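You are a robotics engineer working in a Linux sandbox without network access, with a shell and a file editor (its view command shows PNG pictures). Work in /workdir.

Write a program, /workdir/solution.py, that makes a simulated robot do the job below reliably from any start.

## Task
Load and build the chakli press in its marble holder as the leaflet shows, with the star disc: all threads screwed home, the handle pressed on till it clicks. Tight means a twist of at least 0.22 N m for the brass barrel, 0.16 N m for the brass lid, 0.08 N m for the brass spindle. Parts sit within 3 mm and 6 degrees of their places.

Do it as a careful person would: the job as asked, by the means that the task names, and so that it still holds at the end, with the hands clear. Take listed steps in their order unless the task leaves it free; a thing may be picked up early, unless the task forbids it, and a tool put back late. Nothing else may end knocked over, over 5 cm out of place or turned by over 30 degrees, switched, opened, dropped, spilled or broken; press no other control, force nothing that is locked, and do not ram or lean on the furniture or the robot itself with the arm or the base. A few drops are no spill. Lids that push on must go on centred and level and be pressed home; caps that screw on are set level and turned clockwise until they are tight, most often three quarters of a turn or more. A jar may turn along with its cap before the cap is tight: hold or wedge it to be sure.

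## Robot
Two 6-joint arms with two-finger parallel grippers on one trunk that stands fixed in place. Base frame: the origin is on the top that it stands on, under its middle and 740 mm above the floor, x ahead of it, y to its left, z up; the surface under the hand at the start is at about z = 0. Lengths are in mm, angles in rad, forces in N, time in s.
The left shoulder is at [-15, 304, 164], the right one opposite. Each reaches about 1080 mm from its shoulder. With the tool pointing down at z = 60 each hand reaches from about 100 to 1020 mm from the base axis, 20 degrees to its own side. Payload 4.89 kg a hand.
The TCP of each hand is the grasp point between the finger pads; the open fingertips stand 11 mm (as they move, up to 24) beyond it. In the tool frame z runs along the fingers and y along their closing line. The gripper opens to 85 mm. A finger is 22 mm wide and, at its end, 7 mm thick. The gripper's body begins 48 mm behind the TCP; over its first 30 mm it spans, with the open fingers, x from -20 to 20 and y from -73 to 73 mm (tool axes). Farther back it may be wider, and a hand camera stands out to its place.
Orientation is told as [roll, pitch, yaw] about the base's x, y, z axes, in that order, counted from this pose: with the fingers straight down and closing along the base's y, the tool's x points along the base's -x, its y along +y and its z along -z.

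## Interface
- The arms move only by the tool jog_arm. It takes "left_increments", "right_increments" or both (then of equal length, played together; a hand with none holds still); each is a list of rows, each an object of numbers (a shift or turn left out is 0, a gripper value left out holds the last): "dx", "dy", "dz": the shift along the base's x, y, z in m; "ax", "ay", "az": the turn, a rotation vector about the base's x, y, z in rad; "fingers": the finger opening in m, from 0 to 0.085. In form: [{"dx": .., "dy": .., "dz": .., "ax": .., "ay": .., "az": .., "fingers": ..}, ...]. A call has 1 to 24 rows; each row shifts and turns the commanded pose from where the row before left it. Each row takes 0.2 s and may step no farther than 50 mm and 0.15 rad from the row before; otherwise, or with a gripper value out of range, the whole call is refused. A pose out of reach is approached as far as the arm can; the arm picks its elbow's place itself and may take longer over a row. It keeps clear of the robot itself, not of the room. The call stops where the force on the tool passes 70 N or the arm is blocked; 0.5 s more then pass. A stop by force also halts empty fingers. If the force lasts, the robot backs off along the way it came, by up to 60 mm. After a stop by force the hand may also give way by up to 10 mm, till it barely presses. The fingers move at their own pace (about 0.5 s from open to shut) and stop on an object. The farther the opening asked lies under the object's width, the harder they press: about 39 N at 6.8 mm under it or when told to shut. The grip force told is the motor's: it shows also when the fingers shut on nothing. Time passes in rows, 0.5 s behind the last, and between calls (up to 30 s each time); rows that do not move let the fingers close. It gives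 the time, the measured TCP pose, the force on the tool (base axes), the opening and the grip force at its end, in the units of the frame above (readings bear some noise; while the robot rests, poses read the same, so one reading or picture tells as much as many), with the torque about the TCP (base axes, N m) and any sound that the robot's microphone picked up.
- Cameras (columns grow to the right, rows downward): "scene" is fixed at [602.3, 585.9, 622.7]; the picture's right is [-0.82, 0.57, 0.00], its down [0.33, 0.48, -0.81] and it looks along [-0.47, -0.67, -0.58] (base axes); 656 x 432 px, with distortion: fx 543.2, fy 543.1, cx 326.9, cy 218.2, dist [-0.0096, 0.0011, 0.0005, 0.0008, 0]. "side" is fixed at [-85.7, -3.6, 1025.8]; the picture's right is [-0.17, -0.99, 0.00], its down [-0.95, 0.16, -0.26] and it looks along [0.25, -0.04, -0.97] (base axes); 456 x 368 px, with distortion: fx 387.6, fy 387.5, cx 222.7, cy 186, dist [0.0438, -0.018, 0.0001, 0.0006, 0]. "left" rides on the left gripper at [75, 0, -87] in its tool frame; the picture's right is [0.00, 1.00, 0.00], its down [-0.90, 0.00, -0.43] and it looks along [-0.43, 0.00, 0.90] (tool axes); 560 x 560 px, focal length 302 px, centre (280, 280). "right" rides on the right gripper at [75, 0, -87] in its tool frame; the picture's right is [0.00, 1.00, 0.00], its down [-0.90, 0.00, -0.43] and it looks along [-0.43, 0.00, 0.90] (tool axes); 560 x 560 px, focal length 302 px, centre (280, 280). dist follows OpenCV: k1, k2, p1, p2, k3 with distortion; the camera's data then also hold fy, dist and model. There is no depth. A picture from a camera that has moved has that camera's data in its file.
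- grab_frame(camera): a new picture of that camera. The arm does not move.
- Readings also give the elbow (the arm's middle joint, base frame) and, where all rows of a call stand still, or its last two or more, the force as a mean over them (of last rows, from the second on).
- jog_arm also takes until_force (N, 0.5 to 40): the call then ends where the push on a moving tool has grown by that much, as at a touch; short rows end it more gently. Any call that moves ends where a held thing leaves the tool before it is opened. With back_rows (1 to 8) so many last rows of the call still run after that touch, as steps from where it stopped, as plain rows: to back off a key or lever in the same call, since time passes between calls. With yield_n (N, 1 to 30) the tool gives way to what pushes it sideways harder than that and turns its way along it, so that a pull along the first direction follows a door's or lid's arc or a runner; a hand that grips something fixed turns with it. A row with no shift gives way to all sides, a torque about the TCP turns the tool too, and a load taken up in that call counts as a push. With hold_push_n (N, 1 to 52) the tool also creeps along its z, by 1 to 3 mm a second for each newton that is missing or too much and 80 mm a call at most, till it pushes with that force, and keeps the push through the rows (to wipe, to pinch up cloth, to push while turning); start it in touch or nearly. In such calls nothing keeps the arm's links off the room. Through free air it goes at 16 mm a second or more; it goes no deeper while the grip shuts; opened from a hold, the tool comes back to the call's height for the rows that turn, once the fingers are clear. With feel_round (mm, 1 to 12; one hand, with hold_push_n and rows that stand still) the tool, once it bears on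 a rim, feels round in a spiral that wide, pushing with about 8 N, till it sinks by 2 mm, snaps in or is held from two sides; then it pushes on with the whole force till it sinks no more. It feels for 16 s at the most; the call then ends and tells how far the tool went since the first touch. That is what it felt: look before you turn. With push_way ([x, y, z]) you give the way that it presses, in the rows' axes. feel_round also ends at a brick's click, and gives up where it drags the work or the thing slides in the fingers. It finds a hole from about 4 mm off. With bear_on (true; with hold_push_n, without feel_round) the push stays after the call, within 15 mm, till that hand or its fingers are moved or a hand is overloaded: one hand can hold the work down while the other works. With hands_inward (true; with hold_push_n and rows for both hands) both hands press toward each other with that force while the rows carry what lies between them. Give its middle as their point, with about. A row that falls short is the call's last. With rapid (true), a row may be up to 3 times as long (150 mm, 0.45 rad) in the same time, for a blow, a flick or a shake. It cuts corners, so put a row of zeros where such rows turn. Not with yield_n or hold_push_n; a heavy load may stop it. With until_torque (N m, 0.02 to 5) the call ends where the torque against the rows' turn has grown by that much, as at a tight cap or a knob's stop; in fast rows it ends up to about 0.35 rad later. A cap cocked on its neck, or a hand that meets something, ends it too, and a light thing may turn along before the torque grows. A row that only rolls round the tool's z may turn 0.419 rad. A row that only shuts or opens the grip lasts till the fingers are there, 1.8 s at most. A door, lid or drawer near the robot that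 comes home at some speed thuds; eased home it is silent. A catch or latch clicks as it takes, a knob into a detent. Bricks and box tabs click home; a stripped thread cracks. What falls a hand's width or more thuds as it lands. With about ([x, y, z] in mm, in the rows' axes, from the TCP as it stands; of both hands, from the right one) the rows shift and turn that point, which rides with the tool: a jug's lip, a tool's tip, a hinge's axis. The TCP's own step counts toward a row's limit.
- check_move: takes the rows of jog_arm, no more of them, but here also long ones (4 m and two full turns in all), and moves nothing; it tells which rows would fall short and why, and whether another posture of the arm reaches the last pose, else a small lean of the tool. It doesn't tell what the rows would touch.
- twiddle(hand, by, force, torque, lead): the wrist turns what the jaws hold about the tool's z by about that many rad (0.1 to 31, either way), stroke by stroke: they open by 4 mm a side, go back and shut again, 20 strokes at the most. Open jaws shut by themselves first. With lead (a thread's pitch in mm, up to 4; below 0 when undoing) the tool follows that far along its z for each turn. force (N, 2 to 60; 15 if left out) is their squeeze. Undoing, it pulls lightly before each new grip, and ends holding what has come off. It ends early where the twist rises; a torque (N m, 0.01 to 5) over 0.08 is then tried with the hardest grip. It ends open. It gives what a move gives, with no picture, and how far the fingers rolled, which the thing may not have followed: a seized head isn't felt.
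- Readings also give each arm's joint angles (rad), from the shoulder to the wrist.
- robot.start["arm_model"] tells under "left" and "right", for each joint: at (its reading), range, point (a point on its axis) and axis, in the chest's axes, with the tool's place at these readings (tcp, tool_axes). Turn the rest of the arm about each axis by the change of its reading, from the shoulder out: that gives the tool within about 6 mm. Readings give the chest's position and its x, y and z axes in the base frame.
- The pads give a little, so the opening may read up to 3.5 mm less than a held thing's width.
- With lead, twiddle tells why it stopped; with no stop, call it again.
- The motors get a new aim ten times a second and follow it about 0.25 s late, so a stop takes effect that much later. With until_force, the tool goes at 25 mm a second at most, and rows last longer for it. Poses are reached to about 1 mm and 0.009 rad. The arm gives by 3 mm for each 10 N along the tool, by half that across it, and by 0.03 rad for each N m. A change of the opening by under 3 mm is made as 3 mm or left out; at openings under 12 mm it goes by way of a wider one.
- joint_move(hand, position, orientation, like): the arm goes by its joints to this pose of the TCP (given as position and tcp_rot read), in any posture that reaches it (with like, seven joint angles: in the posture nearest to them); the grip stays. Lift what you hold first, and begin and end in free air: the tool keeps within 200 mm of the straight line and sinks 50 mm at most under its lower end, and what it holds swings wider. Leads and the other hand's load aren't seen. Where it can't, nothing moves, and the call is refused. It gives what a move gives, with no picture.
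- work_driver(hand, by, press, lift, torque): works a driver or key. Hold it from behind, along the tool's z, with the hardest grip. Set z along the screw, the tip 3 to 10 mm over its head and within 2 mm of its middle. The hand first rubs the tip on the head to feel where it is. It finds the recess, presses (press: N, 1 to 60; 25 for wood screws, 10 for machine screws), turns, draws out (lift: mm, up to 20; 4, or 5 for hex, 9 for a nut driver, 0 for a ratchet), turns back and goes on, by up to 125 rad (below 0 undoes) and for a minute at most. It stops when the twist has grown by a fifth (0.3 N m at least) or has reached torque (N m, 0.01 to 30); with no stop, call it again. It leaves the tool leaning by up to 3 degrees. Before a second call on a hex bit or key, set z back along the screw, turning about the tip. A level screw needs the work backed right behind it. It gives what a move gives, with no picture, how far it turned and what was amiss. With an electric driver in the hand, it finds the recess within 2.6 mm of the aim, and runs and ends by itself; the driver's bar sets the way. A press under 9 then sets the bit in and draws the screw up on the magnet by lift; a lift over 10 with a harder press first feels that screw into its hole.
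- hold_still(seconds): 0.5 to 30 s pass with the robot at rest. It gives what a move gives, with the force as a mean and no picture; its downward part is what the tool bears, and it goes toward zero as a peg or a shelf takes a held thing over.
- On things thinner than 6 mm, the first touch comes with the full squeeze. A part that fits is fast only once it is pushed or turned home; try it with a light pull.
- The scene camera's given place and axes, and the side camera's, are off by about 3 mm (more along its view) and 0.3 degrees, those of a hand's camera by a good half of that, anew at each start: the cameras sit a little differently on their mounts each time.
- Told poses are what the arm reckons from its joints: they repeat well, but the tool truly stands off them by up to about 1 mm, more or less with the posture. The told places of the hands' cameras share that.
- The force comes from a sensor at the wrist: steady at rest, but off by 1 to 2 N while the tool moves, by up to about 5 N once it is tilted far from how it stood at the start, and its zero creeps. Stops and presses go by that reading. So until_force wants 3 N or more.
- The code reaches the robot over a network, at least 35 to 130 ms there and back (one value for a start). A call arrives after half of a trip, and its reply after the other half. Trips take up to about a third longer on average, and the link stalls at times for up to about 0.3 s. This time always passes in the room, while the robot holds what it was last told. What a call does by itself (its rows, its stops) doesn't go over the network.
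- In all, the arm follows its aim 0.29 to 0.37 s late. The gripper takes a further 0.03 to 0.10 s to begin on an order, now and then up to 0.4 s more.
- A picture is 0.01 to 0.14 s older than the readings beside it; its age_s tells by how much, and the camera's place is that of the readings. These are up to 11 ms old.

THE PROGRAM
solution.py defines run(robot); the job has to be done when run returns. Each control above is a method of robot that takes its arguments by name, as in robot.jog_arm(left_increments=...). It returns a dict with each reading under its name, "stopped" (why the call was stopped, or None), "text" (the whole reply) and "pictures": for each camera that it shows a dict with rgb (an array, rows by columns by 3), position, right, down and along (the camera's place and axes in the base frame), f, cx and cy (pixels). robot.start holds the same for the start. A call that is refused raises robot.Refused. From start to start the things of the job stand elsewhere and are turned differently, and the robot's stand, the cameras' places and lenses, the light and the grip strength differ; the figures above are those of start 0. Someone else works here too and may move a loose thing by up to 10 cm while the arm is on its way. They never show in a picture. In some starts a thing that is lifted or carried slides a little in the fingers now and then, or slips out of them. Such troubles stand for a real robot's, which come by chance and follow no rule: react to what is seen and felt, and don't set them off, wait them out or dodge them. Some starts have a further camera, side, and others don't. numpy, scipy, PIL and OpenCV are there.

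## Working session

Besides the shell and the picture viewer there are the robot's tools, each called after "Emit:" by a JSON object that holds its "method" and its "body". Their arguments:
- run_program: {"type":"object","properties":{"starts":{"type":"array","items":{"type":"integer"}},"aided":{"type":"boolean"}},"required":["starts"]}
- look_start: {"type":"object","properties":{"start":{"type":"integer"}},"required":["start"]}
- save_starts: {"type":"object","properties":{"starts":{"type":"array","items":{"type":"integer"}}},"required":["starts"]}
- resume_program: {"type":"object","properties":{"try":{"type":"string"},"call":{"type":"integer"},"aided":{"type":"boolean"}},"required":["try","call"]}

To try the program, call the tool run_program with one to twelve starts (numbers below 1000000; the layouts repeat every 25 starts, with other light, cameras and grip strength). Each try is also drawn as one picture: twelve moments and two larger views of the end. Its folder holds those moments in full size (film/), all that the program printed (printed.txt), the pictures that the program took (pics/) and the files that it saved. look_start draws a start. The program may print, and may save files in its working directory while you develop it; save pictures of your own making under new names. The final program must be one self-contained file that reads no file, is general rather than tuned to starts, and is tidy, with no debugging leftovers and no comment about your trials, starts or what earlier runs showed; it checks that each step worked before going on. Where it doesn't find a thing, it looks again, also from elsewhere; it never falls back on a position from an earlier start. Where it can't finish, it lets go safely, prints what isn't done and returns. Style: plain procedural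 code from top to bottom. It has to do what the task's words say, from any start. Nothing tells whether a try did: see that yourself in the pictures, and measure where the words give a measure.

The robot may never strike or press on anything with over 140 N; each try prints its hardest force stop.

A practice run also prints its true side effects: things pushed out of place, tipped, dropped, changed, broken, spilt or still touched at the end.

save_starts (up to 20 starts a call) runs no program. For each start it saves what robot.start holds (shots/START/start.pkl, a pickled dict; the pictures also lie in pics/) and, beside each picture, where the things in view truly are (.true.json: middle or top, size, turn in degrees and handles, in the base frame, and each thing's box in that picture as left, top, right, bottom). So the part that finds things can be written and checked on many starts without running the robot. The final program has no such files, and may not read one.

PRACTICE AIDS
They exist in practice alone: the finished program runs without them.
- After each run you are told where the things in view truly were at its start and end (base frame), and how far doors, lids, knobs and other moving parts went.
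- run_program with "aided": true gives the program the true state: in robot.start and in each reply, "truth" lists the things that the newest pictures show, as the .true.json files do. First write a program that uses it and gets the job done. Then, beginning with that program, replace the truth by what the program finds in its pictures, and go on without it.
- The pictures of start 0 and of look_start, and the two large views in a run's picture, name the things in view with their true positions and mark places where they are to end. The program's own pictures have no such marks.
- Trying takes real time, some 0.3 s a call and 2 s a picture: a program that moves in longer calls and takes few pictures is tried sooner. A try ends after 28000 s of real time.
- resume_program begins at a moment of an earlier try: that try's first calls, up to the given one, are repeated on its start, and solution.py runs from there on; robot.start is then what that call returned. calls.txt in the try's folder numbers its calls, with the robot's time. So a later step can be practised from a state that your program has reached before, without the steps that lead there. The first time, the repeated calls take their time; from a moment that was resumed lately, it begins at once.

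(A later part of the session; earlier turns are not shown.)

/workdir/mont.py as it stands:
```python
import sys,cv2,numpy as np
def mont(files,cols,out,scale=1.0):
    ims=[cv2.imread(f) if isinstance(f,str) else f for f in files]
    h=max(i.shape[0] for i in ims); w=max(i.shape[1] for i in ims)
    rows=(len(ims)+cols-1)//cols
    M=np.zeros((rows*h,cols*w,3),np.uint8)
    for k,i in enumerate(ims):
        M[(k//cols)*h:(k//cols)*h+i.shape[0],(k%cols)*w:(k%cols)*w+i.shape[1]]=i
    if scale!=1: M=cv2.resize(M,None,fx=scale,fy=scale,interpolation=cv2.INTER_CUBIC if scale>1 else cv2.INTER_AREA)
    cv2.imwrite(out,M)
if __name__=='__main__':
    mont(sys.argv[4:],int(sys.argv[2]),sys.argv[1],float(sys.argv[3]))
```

View /workdir/v/a.png

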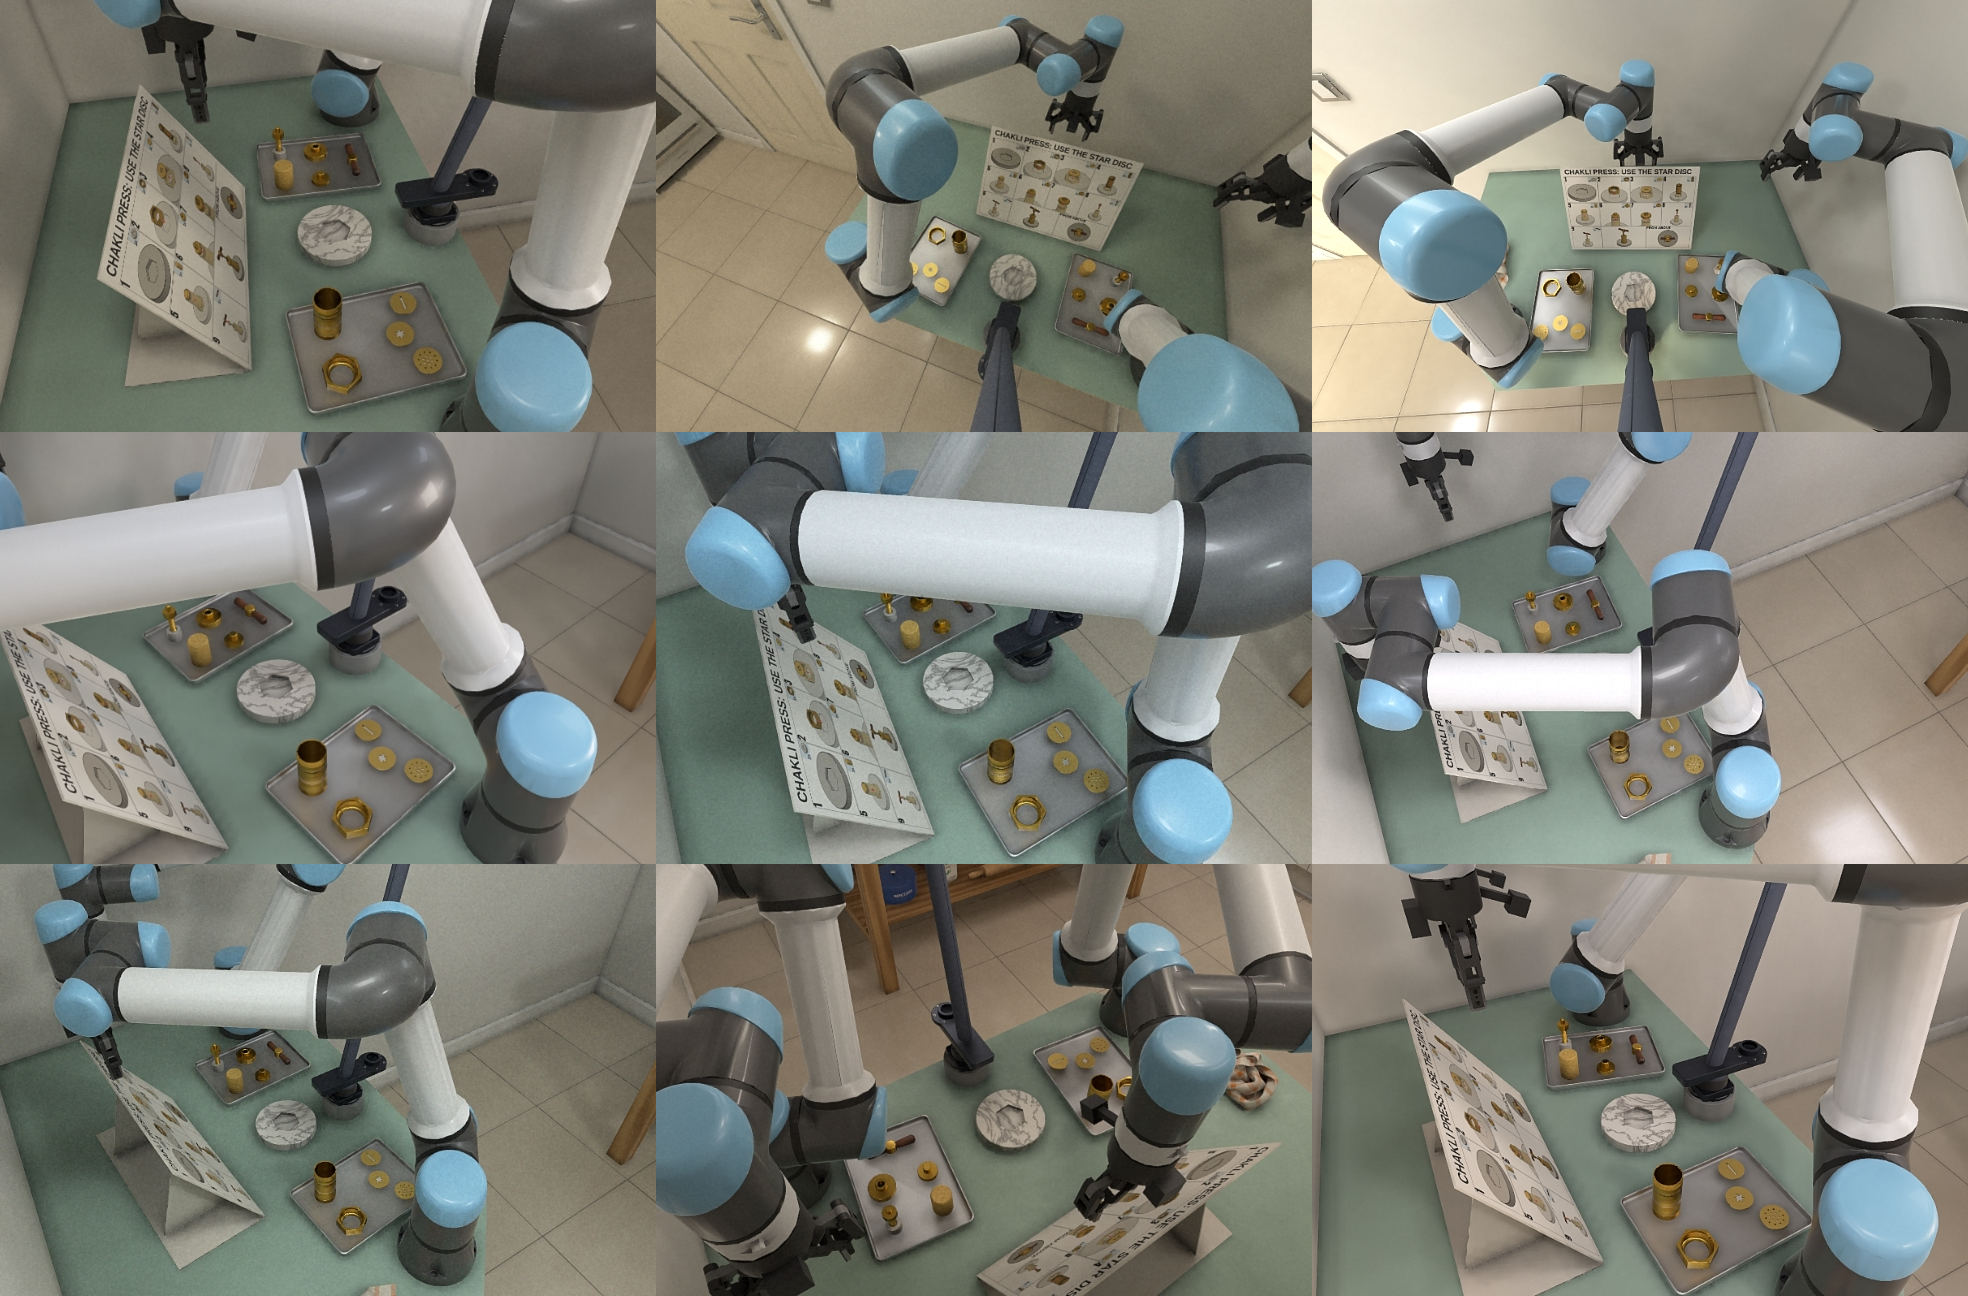

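View /workdir/v/b.png

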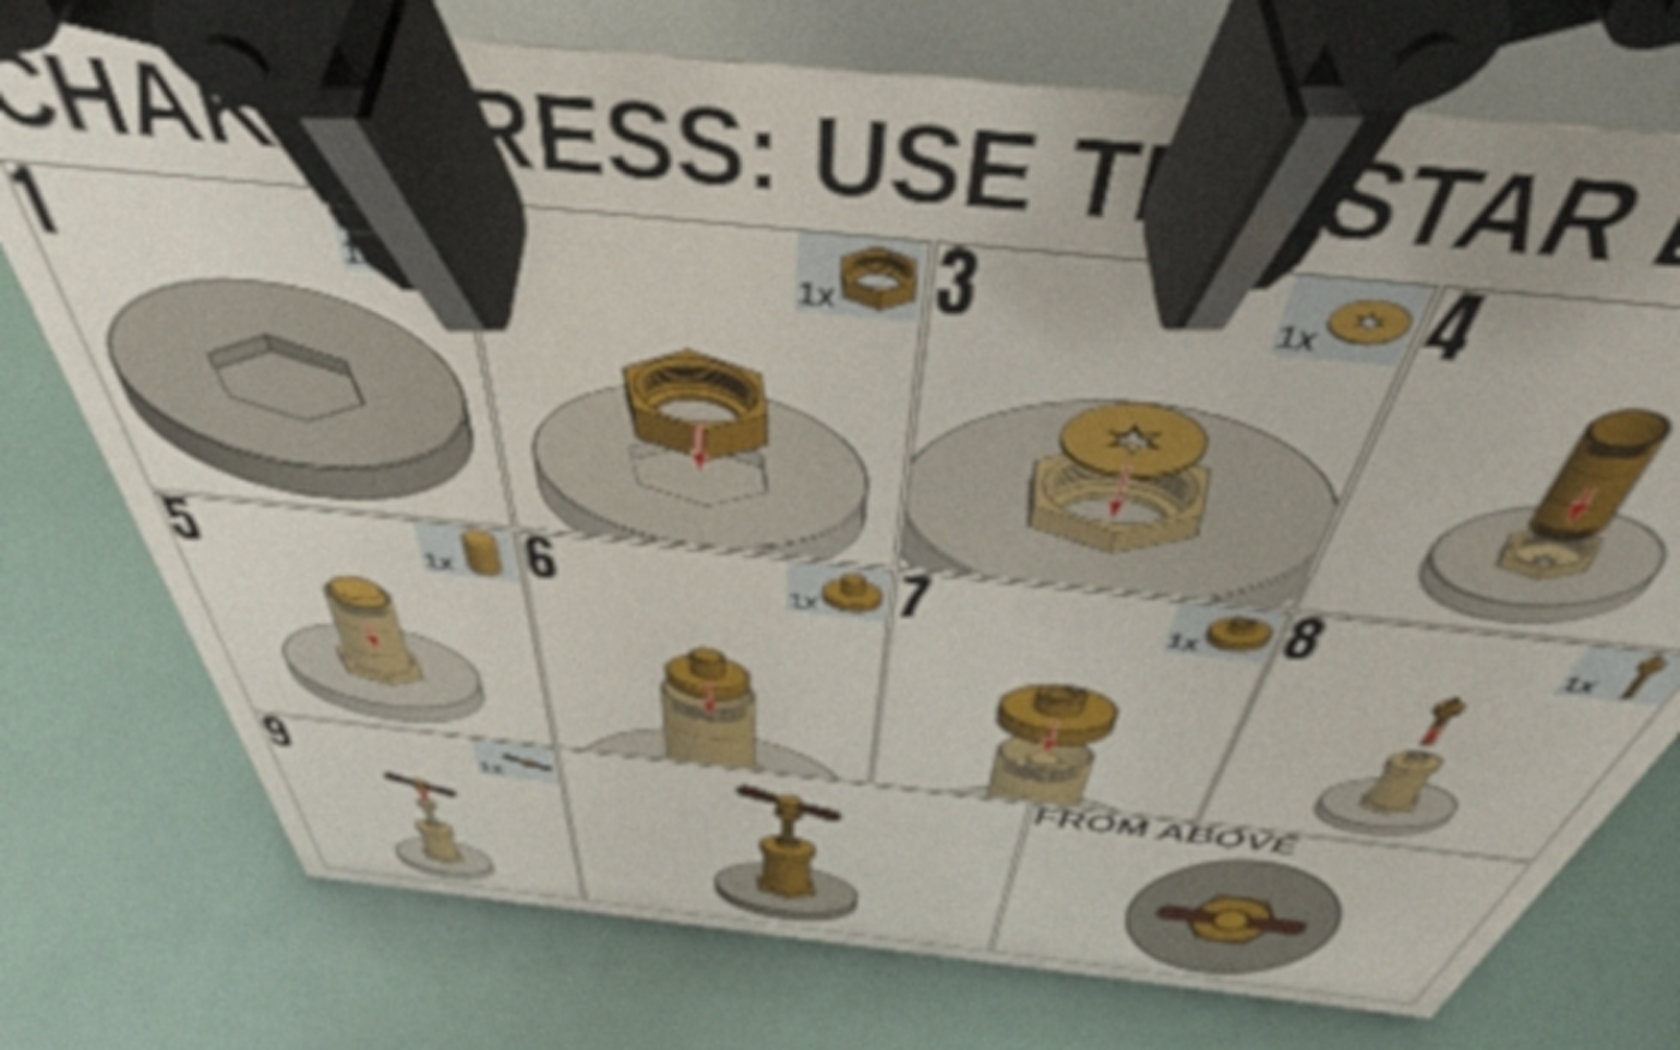

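```bash
cd /workdir; cat > lib0.py <<'E'
import numpy as np, cv2, pickle, time
from scipy.spatial.transform import Rotation as Rot
R0=np.diag([-1.,1.,-1.])
S={}
def upd(r):
    S['r']=r
    return r
def pose(h):
    r=S['r']
    return np.array(r[h+'_position'],float), Rot.from_euler('xyz',r[h+'_tcp_rot'])
def rows_to(p0,q0,p1,q1,step=40,ang=0.13):
    d=np.array(p1,float)-p0; w=(q1*q0.inv()).as_rotvec()
    n=int(max(1,np.ceil(np.linalg.norm(d)/step),np.ceil(np.linalg.norm(w)/ang)))
    return [dict(dx=d[0]/n/1e3,dy=d[1]/n/1e3,dz=d[2]/n/1e3,ax=w[0]/n,ay=w[1]/n,az=w[2]/n) for _ in range(n)]
def jog(robot,h,rows,**kw):
    r=upd(robot.jog_arm(**{h+'_increments':rows},**kw))
    return r
def show(h,tag=''):
    r=S['r']
    print(tag,h,'t',r['clock'],'p',r[h+'_position'],'r',r[h+'_tcp_rot'],'F',r[h+'_ft_force'],'T',r[h+'_wrist_torque'],'w',r[h+'_width'],'g',r[h+'_grip_force'],'stop',r['stopped'])
def goto(robot,h,p,e=(0,0,0),fingers=None,**kw):
    p0,q0=pose(h)
    rows=rows_to(p0,q0,p,Rot.from_euler('xyz',e))
    if fingers is not None: rows[0]['fingers']=fingers/1e3
    for i in range(0,len(rows),24):
        r=jog(robot,h,rows[i:i+24],**kw)
    show(h,f'goto {np.round(p,1)} {np.round(e,2)}')
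    return r
E
cat > body.py <<'E'
def run(robot):
    upd(robot.start)
    T={t['name']:np.array(t['centre']) for t in robot.start['truth']}
    p,_=pose('left')
    r=goto(robot,'left',[p[0],p[1],340])
    print(r['text'],list(r.keys()),list(r['pictures']))
    goto(robot,'left',[330,-20,330],(0,-0.2,0))
    r=robot.grab_frame(camera='left'); print(r['text'],list(r.keys()),list(r['pictures']))
    goto(robot,'left',[380,-20,240],(0,-0.2,0))
    robot.grab_frame(camera='left')
    goto(robot,'left',[240,0,260],(0,0.2,0))
    robot.grab_frame(camera='left')
    goto(robot,'left',[200,0,90],(0,0,0))
    robot.grab_frame(camera='left')
    goto(robot,'left',[200,0,220],(0,0,0))
    goto(robot,'left',[200,220,220],(0,0,0))
    robot.grab_frame(camera='left')
    goto(robot,'left',[240,240,125],(0,0,0))
    robot.grab_frame(camera='left')
    goto(robot,'left',[150,227,125],(0,0,0))
    goto(robot,'left',[150,227,55],(0,0,0))
    robot.grab_frame(camera='left')
    goto(robot,'left',[150,227,200],(0,0,0))
    goto(robot,'right',[200,-230,270],(0,0,0))
    robot.grab_frame(camera='right')
    goto(robot,'right',[240,-240,125],(0,0,0))
    robot.grab_frame(camera='right')
    goto(robot,'right',[170,-237,125],(0,0,0))
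    goto(robot,'right',[170,-237,65],(0,0,0))
    robot.grab_frame(camera='right')
    goto(robot,'right',[120,-237,65],(0,0,0))
    robot.grab_frame(camera='right')
    goto(robot,'right',[170,-237,200],(0,0,0))
E
cat lib0.py body.py > solution.py
```

```text
(no output)
```

Emit:
{"method": "run_program", "body": {"starts": [0], "aided": true}}

```text
start 0: the program ran to its end; ended at 23 s after 28 calls; force stops 0; side effects: none; picture: runs/003_start0/film.png
truly, at the start (base frame, mm): marble holder middle [182.0, 2.0, 11.0], turned -83.0 degrees; brass ring middle [239.0, 269.0, 13.0], turned -90.0 degrees; star disc middle [130.0, 227.0, 15.0], turned -90.0 degrees; chilled dough log middle [248.0, -195.0, 32.0], turned -92.0 degrees; brass piston middle [171.0, -192.0, 16.0], turned -92.0 degrees; brass barrel middle [239.0, 182.0, 47.0], turned -90.0 degrees; brass lid middle [164.0, -282.0, 16.0], turned -92.0 degrees; brass spindle middle [244.0, -288.0, 45.0], turned -92.0 degrees; wooden handle middle [91.0, -237.0, 13.0], turned -92.0 degrees; press leaflet middle [483.0, -21.0, 133.0], turned -96.0 degrees; spindle tray middle [171.0, -240.0, 13.0], turned -92.0 degrees
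truly, at the end (base frame, mm): marble holder middle [182.0, 2.0, 11.0], turned -83.0 degrees; brass ring middle [239.0, 269.0, 13.0], turned -90.0 degrees; star disc middle [130.0, 227.0, 15.0], turned -90.0 degrees; chilled dough log middle [248.0, -195.0, 32.0], turned -92.0 degrees; brass piston middle [171.0, -192.0, 16.0], turned -92.0 degrees; brass barrel middle [239.0, 182.0, 47.0], turned -90.0 degrees; brass lid middle [164.0, -282.0, 16.0], turned -92.0 degrees; brass spindle middle [244.0, -288.0, 45.0], turned -92.0 degrees; wooden handle middle [91.0, -237.0, 13.0], turned -92.0 degrees; spindle tray middle [171.0, -240.0, 13.0], turned -92.0 degrees; ribbon disc middle [105.0, 172.0, 15.0], turned -90.0 degrees; sev disc middle [105.0, 282.0, 15.0], turned -90.0 degrees; disc tray middle [177.0, 227.0, 7.0], turned -90.0 degrees; napkin middle [315.0, 493.0, 20.0], its own corners [[324.0, 507.0, 1.0], [218.0, 437.0, 3.0], [215.0, 533.0, 8.0], [319.0, 468.0, 54.0]], 19% lying open; press leaflet middle [483.0, -21.0, 133.0], turned -96.0 degrees

goto [330 -20 330] [ 0.  -0.2  0. ] left t 2.5 p [329.8, -19.4, 330.2] r [0.002, -0.197, -0.005] F [-0.1, -0.5, 0.4] T [0.07, 0.01, 0.02] w 85.1 g 0.1 stop None
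taken ['stopped', 'text', 'taken', 'truth', 'pictures'] ['left']
goto [380 -20 240] [ 0.  -0.2  0. ] left t 3.8 p [380.0, -20.4, 239.7] r [0.0, -0.199, 0.005] F [-1.5, 0.1, 0.4] T [-0.03, -0.21, 0.02] w 85.1 g 0.0 stop None
goto [240   0 260] [0.  0.2 0. ] left t 5.3 p [240.3, 0.2, 260.5] r [-0.002, 0.195, 0.0] F [-0.2, 0.1, -0.2] T [0.0, -0.02, 0.01] w 85.1 g 0.2 stop None
goto [200   0  90] [0 0 0] left t 7.0 p [199.8, 0.1, 90.1] r [0.002, 0.003, 0.0] F [-0.1, -0.5, 0.6] T [0.08, -0.03, 0.01] w 85.1 g 0.0 stop None
goto [200   0 220] [0 0 0] left t 8.6 p [199.7, 0.2, 219.4] r [0.0, 0.002, 0.0] F [-0.4, -0.4, -1.1] T [0.06, -0.04, -0.02] w 85.1 g 0.0 stop None
goto [200 220 220] [0 0 0] left t 10.4 p [200.7, 219.5, 219.7] r [-0.007, -0.002, -0.002] F [0.2, -0.8, 0.2] T [0.12, 0.02, 0.0] w 85.1 g 0.1 stop None
goto [240 240 125] [0 0 0] left t 11.7 p [239.9, 240.4, 125.7] r [0.005, 0.004, -0.002] F [0.1, -0.1, 0.3] T [0.0, 0.0, 0.02] w 85.1 g 0.0 stop None
goto [150 227 125] [0 0 0] left t 13.0 p [149.8, 226.9, 124.9] r [0.0, -0.005, -0.002] F [0.2, -0.4, 0.0] T [0.06, 0.04, 0.01] w 85.1 g 0.0 stop None
goto [150 227  55] [0 0 0] left t 13.9 p [150.0, 226.5, 98.8] r [0.0, 0.0, -0.002] F [-0.2, -0.1, 0.3] T [0.01, -0.03, 0.01] w 85.1 g 0.1 stop None
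goto [150 227 200] [0 0 0] left t 15.2 p [149.5, 226.6, 199.4] r [-0.001, -0.004, 0.007] F [0.0, -0.3, -1.0] T [0.03, 0.0, -0.01] w 85.1 g 0.0 stop None
goto [ 200 -230  270] [0 0 0] right t 17.4 p [199.3, -229.8, 270.1] r [-0.001, -0.002, 0.0] F [0.0, -0.7, 0.2] T [0.1, 0.0, 0.02] w 85.1 g 0.1 stop None
goto [ 240 -240  125] [0 0 0] right t 18.9 p [240.1, -239.6, 125.1] r [0.0, 0.004, 0.0] F [-0.1, 0.1, 0.7] T [-0.01, -0.01, 0.01] w 85.1 g 0.1 stop None
goto [ 170 -237  125] [0 0 0] right t 20.0 p [170.3, -237.2, 124.4] r [0.0, -0.005, 0.0] F [0.1, 0.2, 0.1] T [-0.02, 0.01, 0.01] w 85.1 g 0.0 stop None
goto [ 170 -237   65] [0 0 0] right t 20.8 p [170.5, -237.1, 111.4] r [0.0, 0.0, 0.0] F [-0.2, 0.0, 0.4] T [-0.01, -0.01, 0.01] w 85.1 g 0.0 stop None
goto [ 120 -237   65] [0 0 0] right t 21.8 p [170.5, -237.1, 111.4] r [0.0, 0.0, 0.0] F [-0.2, 0.1, 0.4] T [-0.02, -0.02, 0.02] w 85.1 g 0.1 stop None
goto [ 170 -237  200] [0 0 0] right t 23.1 p [170.1, -237.1, 199.6] r [0.002, -0.003, 0.0] F [-0.2, -0.3, 0.2] T [0.03, -0.02, 0.01] w 85.1 g 0.0 stop None
```

```bash
cd /workdir; d=runs/003_start0; ls $d $d/pics; head -40 $d/printed.txt | cut -c1-400; cat $d/calls.txt | cut -c1-200
```

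```text
runs/003_start0:
calls.txt
film
film.png
pics
printed.txt
solution.py

runs/003_start0/pics:
000_left.json
000_left.png
000_right.json
000_right.png
000_scene.json
000_scene.png
000_side.json
000_side.png
003_left.json
003_left.png
005_left.json
005_left.png
008_left.json
008_left.png
010_left.json
010_left.png
014_left.json
014_left.png
016_left.json
016_left.png
019_left.json
019_left.png
023_right.json
023_right.png
025_right.json
025_right.png
028_right.json
028_right.png
030_right.json
030_right.png
goto [474.5  -5.2 340. ] [0 0 0] left t 1.1 p [474.3, -5.6, 340.2] r [0.0, -0.002, 0.002] F [0.1, 0.5, -1.0] T [-0.07, 0.01, -0.02] w 85.1 g 0.1 stop None
clock: 1.1
left_position: [474.3, -5.6, 340.2]
left_tcp_rot: [0.0, -0.002, 0.002]
left_ft_force: [0.1, 0.5, -1.0]
left_wrist_torque: [-0.07, 0.01, -0.02]
left_width: 85.1
left_grip_force: 0.1
left_joint angles: [0.571, 0.204, 0.0, 1.361, 1.567, 1.571, 0.572]
left_elbow: [128.9, 368.0, 579.9]
right_position: [389.8, -404.1, 271.6]
right_tcp_rot: [0.0, 0.0, 0.0]
right_ft_force: [-0.1, 0.0, -0.1]
right_wrist_torque: [0.0, -0.01, 0.0]
right_width: 85.1
right_grip_force: 0.0
right_joint angles: [-0.368, -0.461, 0.0, 2.112, 1.651, 1.571, -0.368]
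right_elbow: [-113.9, -345.1, 545.0]
left joints allow a turn about the tool's z of: [3.491, -2.443]
chest position: [-0.1, -0.0, 164.0]
chest axes: [[1.0, 0.0, 0.0], [0.0, 1.0, 0.0], [0.0, 0.0, 1.0]] ['stopped', 'text', 'clock', 'left_position', 'left_tcp_rot', 'left_ft_force', 'left_wrist_torque', 'left_width', 'left_grip_force', 'left_joint angles', 'left_elbow', 'right_position', 'right_tcp_rot', 'right_ft_force', 'right_wrist_torque', 'right_width', 'right_grip_force', 'right_joint angles', 'right_elbow', "left joints allow a 
goto [330 -20 330] [ 0.  -0.2  0. ] left t 2.5 p [329.8, -19.4, 330.2] r [0.002, -0.197, -0.005] F [-0.1, -0.5, 0.4] T [0.07, 0.01, 0.02] w 85.1 g 0.1 stop None
taken ['stopped', 'text', 'taken', 'truth', 'pictures'] ['left']
goto [380 -20 240] [ 0.  -0.2  0. ] left t 3.8 p [380.0, -20.4, 239.7] r [0.0, -0.199, 0.005] F [-1.5, 0.1, 0.4] T [-0.03, -0.21, 0.02] w 85.1 g 0.0 stop None
goto [240   0 260] [0.  0.2 0. ] left t 5.3 p [240.3, 0.2, 260.5] r [-0.002, 0.195, 0.0] F [-0.2, 0.1, -0.2] T [0.0, -0.02, 0.01] w 85.1 g 0.2 stop None
goto [200   0  90] [0 0 0] left t 7.0 p [199.8, 0.1, 90.1] r [0.002, 0.003, 0.0] F [-0.1, -0.5, 0.6] T [0.08, -0.03, 0.01] w 85.1 g 0.0 stop None
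goto [200   0 220] [0 0 0] left t 8.6 p [199.7, 0.2, 219.4] r [0.0, 0.002, 0.0] F [-0.4, -0.4, -1.1] T [0.06, -0.04, -0.02] w 85.1 g 0.0 stop None
goto [200 220 220] [0 0 0] left t 10.4 p [200.7, 219.5, 219.7] r [-0.007, -0.002, -0.002] F [0.2, -0.8, 0.2] T [0.12, 0.02, 0.0] w 85.1 g 0.1 stop None
goto [240 240 125] [0 0 0] left t 11.7 p [239.9, 240.4, 125.7] r [0.005, 0.004, -0.002] F [0.1, -0.1, 0.3] T [0.0, 0.0, 0.02] w 85.1 g 0.0 stop None
goto [150 227 125] [0 0 0] left t 13.0 p [149.8, 226.9, 124.9] r [0.0, -0.005, -0.002] F [0.2, -0.4, 0.0] T [0.06, 0.04, 0.01] w 85.1 g 0.0 stop None
goto [150 227  55] [0 0 0] left t 13.9 p [150.0, 226.5, 98.8] r [0.0, 0.0, -0.002] F [-0.2, -0.1, 0.3] T [0.01, -0.03, 0.01] w 85.1 g 0.1 stop None
goto [150 227 200] [0 0 0] left t 15.2 p [149.5, 226.6, 199.4] r [-0.001, -0.004, 0.007] F [0.0, -0.3, -1.0] T [0.03, 0.0, -0.01] w 85.1 g 0.0 stop None
goto [ 200 -230  270] [0 0 0] right t 17.4 p [199.3, -229.8, 270.1] r [-0.001, -0.002, 0.0] F [0.0, -0.7, 0.2] T [0.1, 0.0, 0.02] w 85.1 g 0.1 stop None
goto [ 240 -240  125] [0 0 0] right t 18.9 p [240.1, -239.6, 125.1] r [0.0, 0.004, 0.0] F [-0.1, 0.1, 0.7] T [-0.01, -0.01, 0.01] w 85.1 g 0.1 stop None
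goto [ 170 -237  125] [0 0 0] right t 20.0 p [170.3, -237.2, 124.4] r [0.0, -0.005, 0.0] F [0.1, 0.2, 0.1] T [-0.02, 0.01, 0.01] w 85.1 g 0.0 stop None
goto [ 170 -237   65] [0 0 0] right t 20.8 p [170.5, -237.1, 111.4] r [0.0, 0.0, 0.0] F [-0.2, 0.0, 0.4] T [-0.01, -0.01, 0.01] w 85.1 g 0.0 stop None
goto [ 120 -237   65] [0 0 0] right t 21.8 p [170.5, -237.1, 111.4] r [0.0, 0.0, 0.0] F [-0.2, 0.1, 0.4] T [-0.02, -0.02, 0.02] w 85.1 g 0.1 stop None
goto [ 170 -237  200] [0 0 0] right t 23.1 p [170.1, -237.1, 199.6] r [0.002, -0.003, 0.0] F [-0.2, -0.3, 0.2] T [0.03, -0.02, 0.01] w 85.1 g 0.0 stop None
1 1.1 s jog_arm
2 2.5 s jog_arm
3 2.6 s grab_frame
4 3.8 s jog_arm
5 3.9 s grab_frame
6 5.3 s jog_arm
7 5.4 s grab_frame
8 7.0 s jog_arm
9 7.1 s grab_frame
10 8.6 s jog_arm
11 10.4 s jog_arm
12 10.4 s grab_frame
13 11.7 s jog_arm
14 11.8 s grab_frame
15 13.0 s jog_arm
16 13.9 s jog_arm
17 13.9 s grab_frame
18 15.2 s jog_arm
19 17.4 s jog_arm
20 17.4 s grab_frame
21 18.9 s jog_arm
22 18.9 s grab_frame
23 20.0 s jog_arm
24 20.8 s jog_arm
25 20.9 s grab_frame
26 21.8 s jog_arm
27 21.8 s grab_frame
28 23.1 s jog_arm
```

View /workdir/runs/003_start0/film.png

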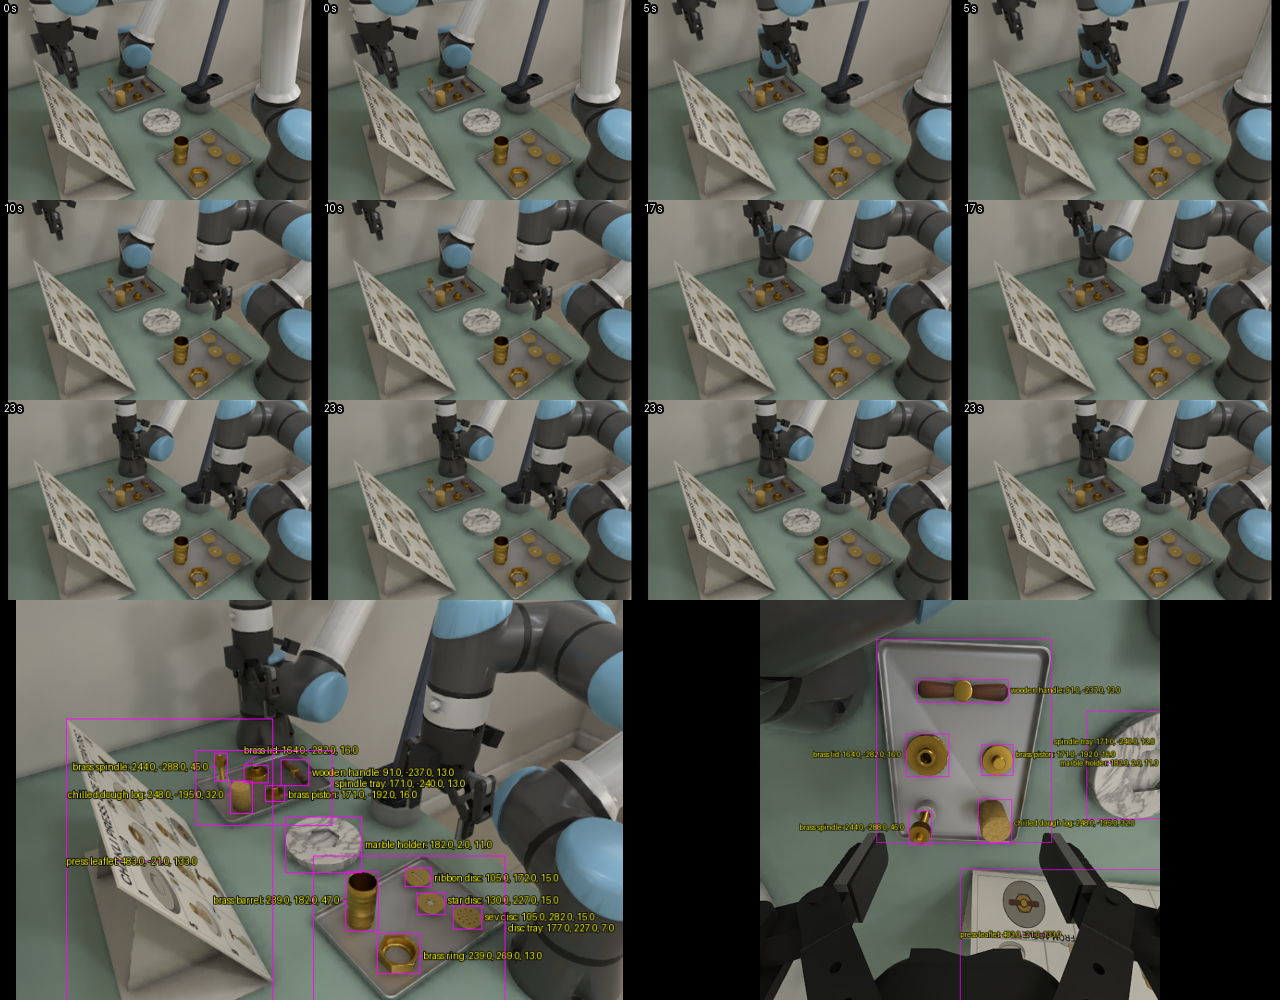

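```bash
cd /workdir; d=runs/003_start0/pics; python3 mont.py v/a.png 2 1.6 $d/010_left.png $d/016_left.png $d/019_left.png $d/014_left.png;  python3 mont.py v/b.png 2 1.6 $d/025_right.png $d/028_right.png $d/005_left.png $d/008_left.png
```

```text
(no output)
```

View /workdir/v/a.png

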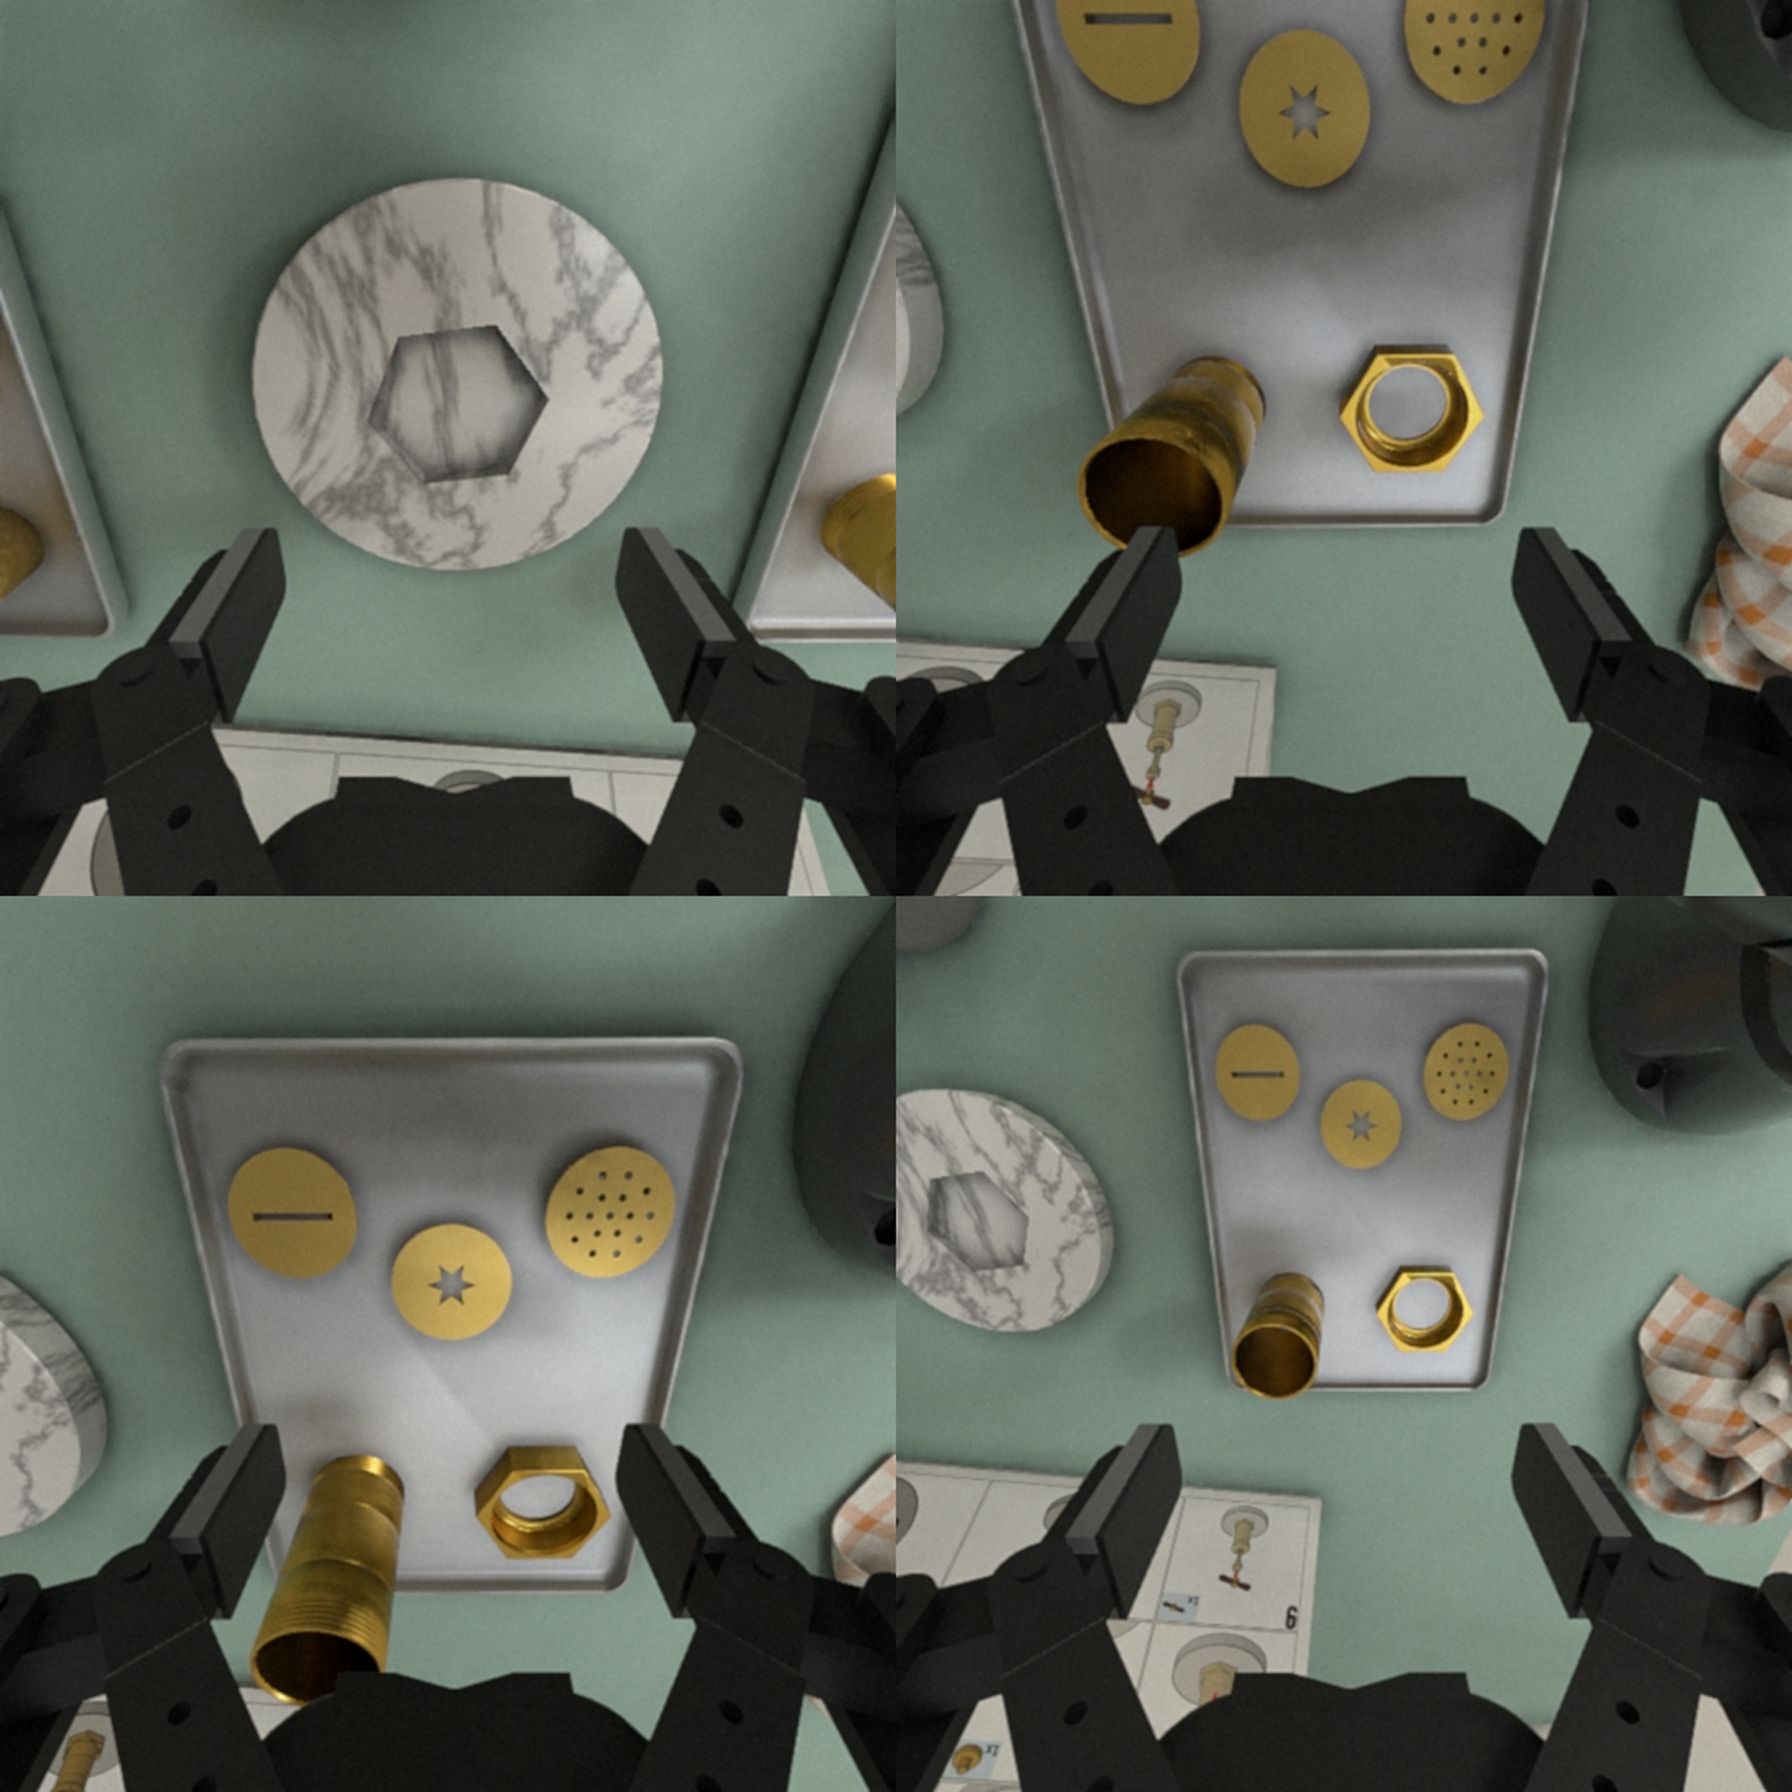

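View /workdir/v/b.png

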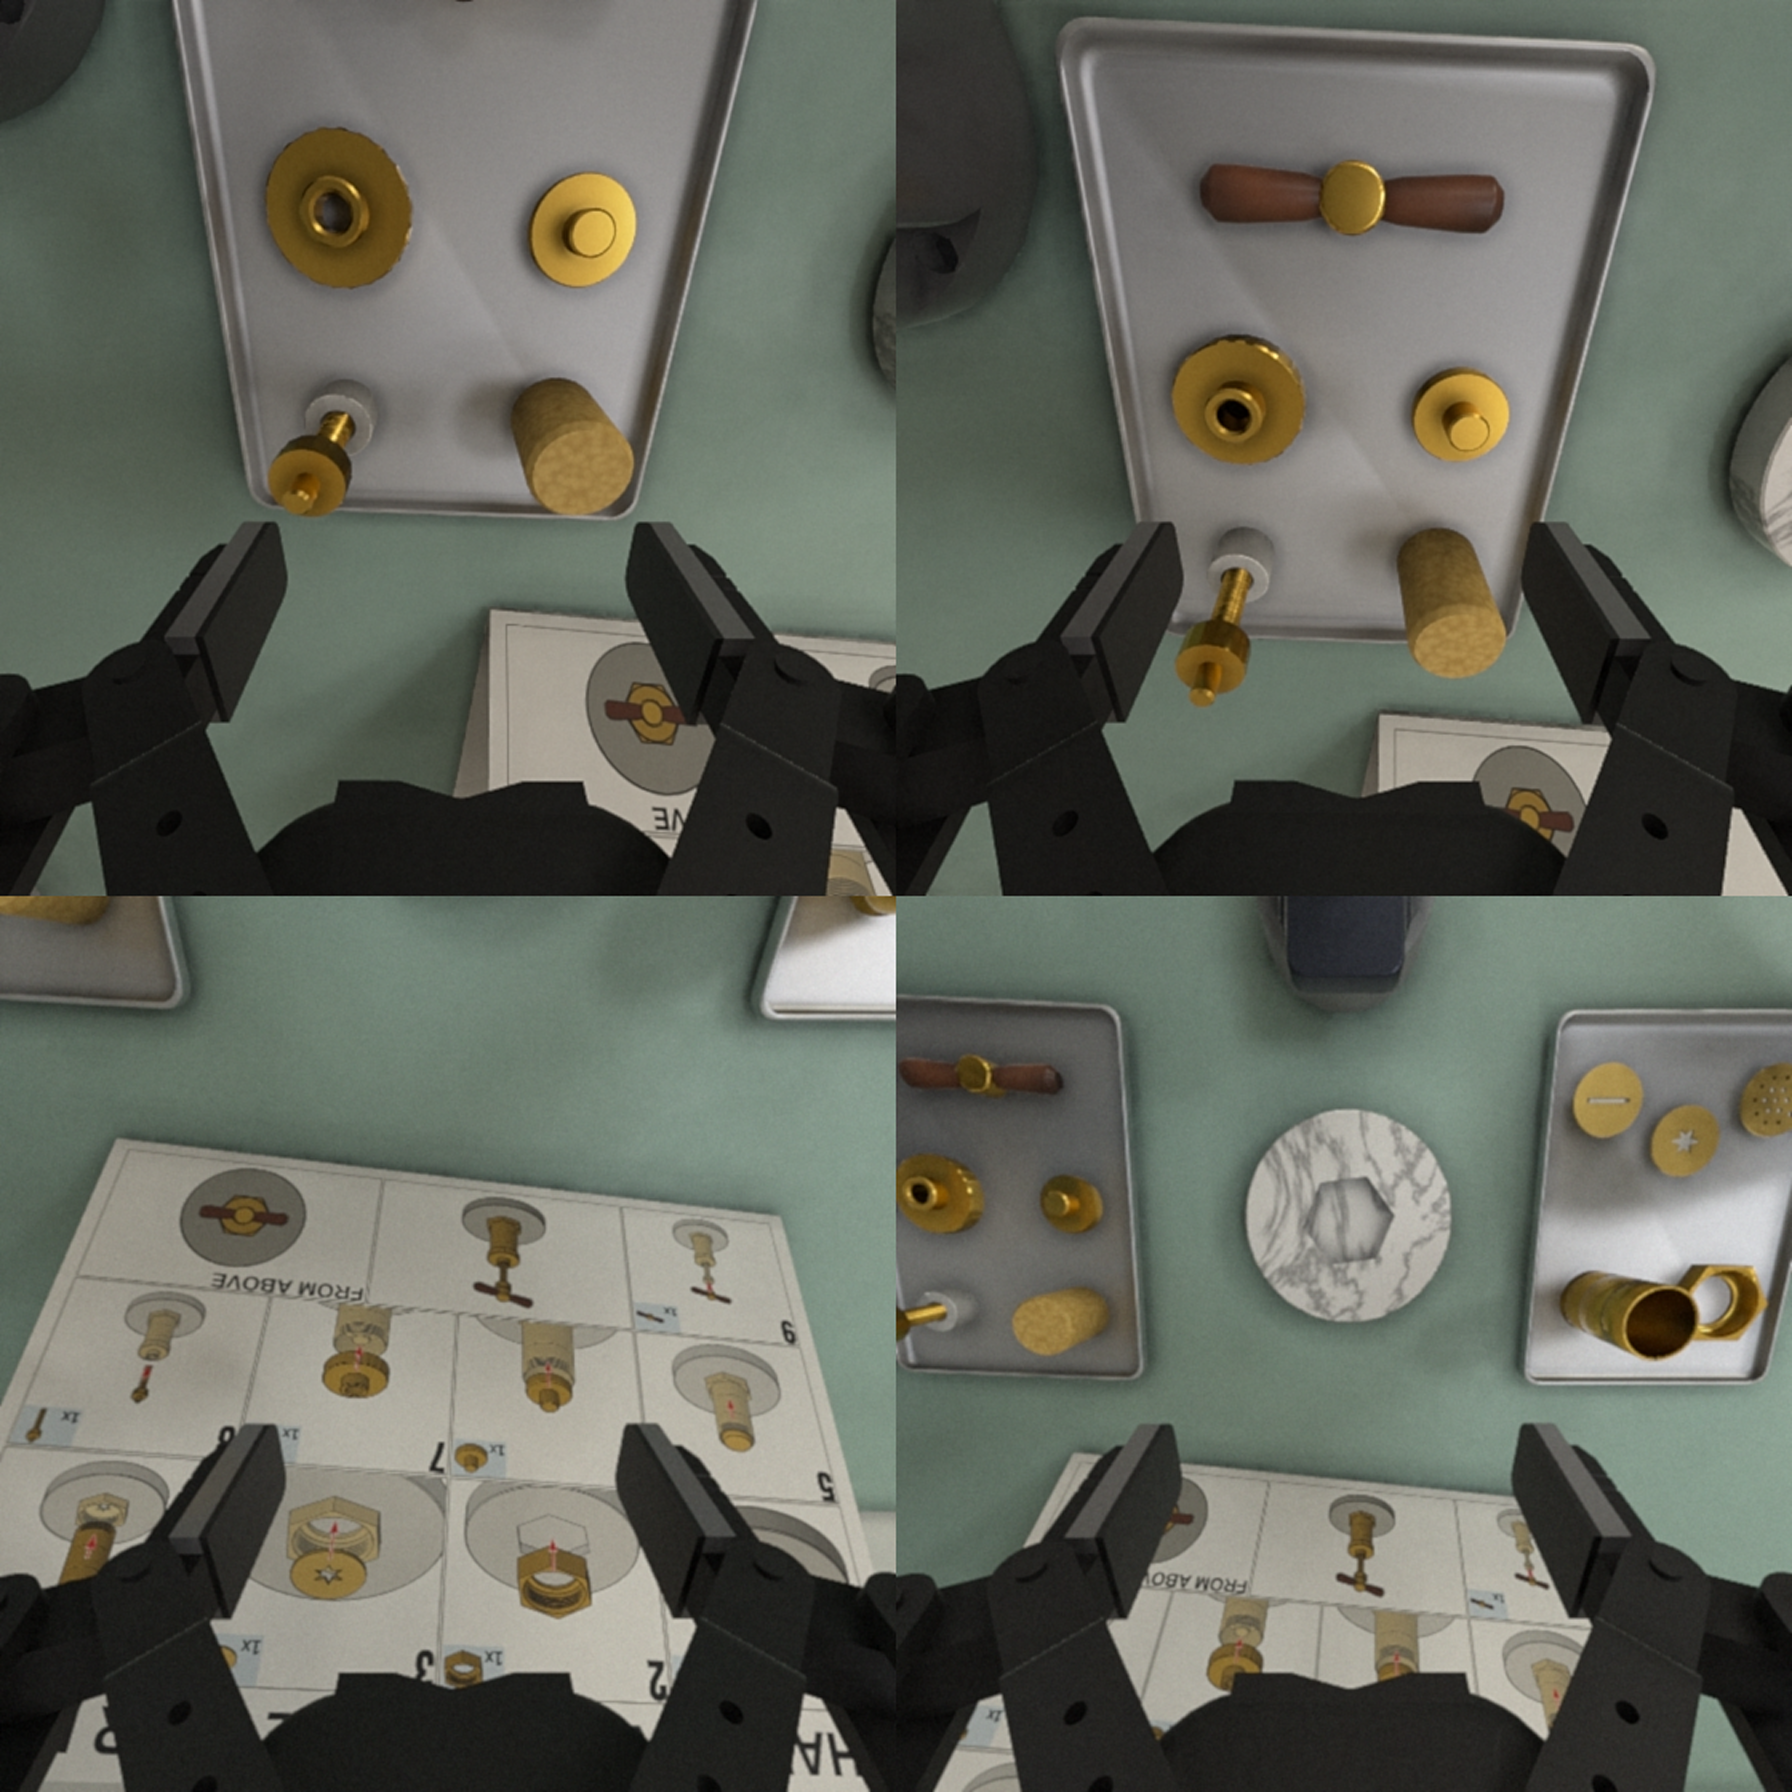

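```bash
cd /workdir; cat > body.py <<'E'
def chk(robot,h,p,yaw,zhi=200):
    p0,q0=pose(h)
    d=np.array([p[0],p[1],zhi])-p0
    w=(Rot.from_euler('z',yaw)*q0.inv()).as_rotvec()
    rows=[dict(az=yaw-q0.as_euler('xyz')[2]),dict(dx=d[0]/1e3,dy=d[1]/1e3,dz=d[2]/1e3),dict(dz=(p[2]-zhi)/1e3)]
    r=robot.check_move(**{h+'_increments':rows})
    return r
def run(robot):
    upd(robot.start)
    p,_=pose('left')
    r=goto(robot,'left',[p[0],p[1],340])
    goto(robot,'left',[330,280,300])
    goto(robot,'right',[330,-280,300])
    r=chk(robot,'left',[130,227,20],0); print(r)
    for h,pts in (('left',[(130,227,20),(62,230,20),(170,280,20),(170,183,70),(140,0,25),(50,-230,20),(120,-275,20),(200,-280,70)]),('right',[(50,-230,20),(120,-275,20),(120,-175,20),(200,-280,70),(140,0,25),(62,230,20),(130,227,20),(170,280,20)])):
        for p in pts:
            for yaw in (-2.3,-1.57,-0.8,0,0.8,1.57,2.3):
                r=chk(robot,h,p,yaw)
                print(h,p,yaw,r['text'].replace('\n',' | ')[:330])
E
cat lib0.py body.py > solution.py
```

```text
(no output)
```

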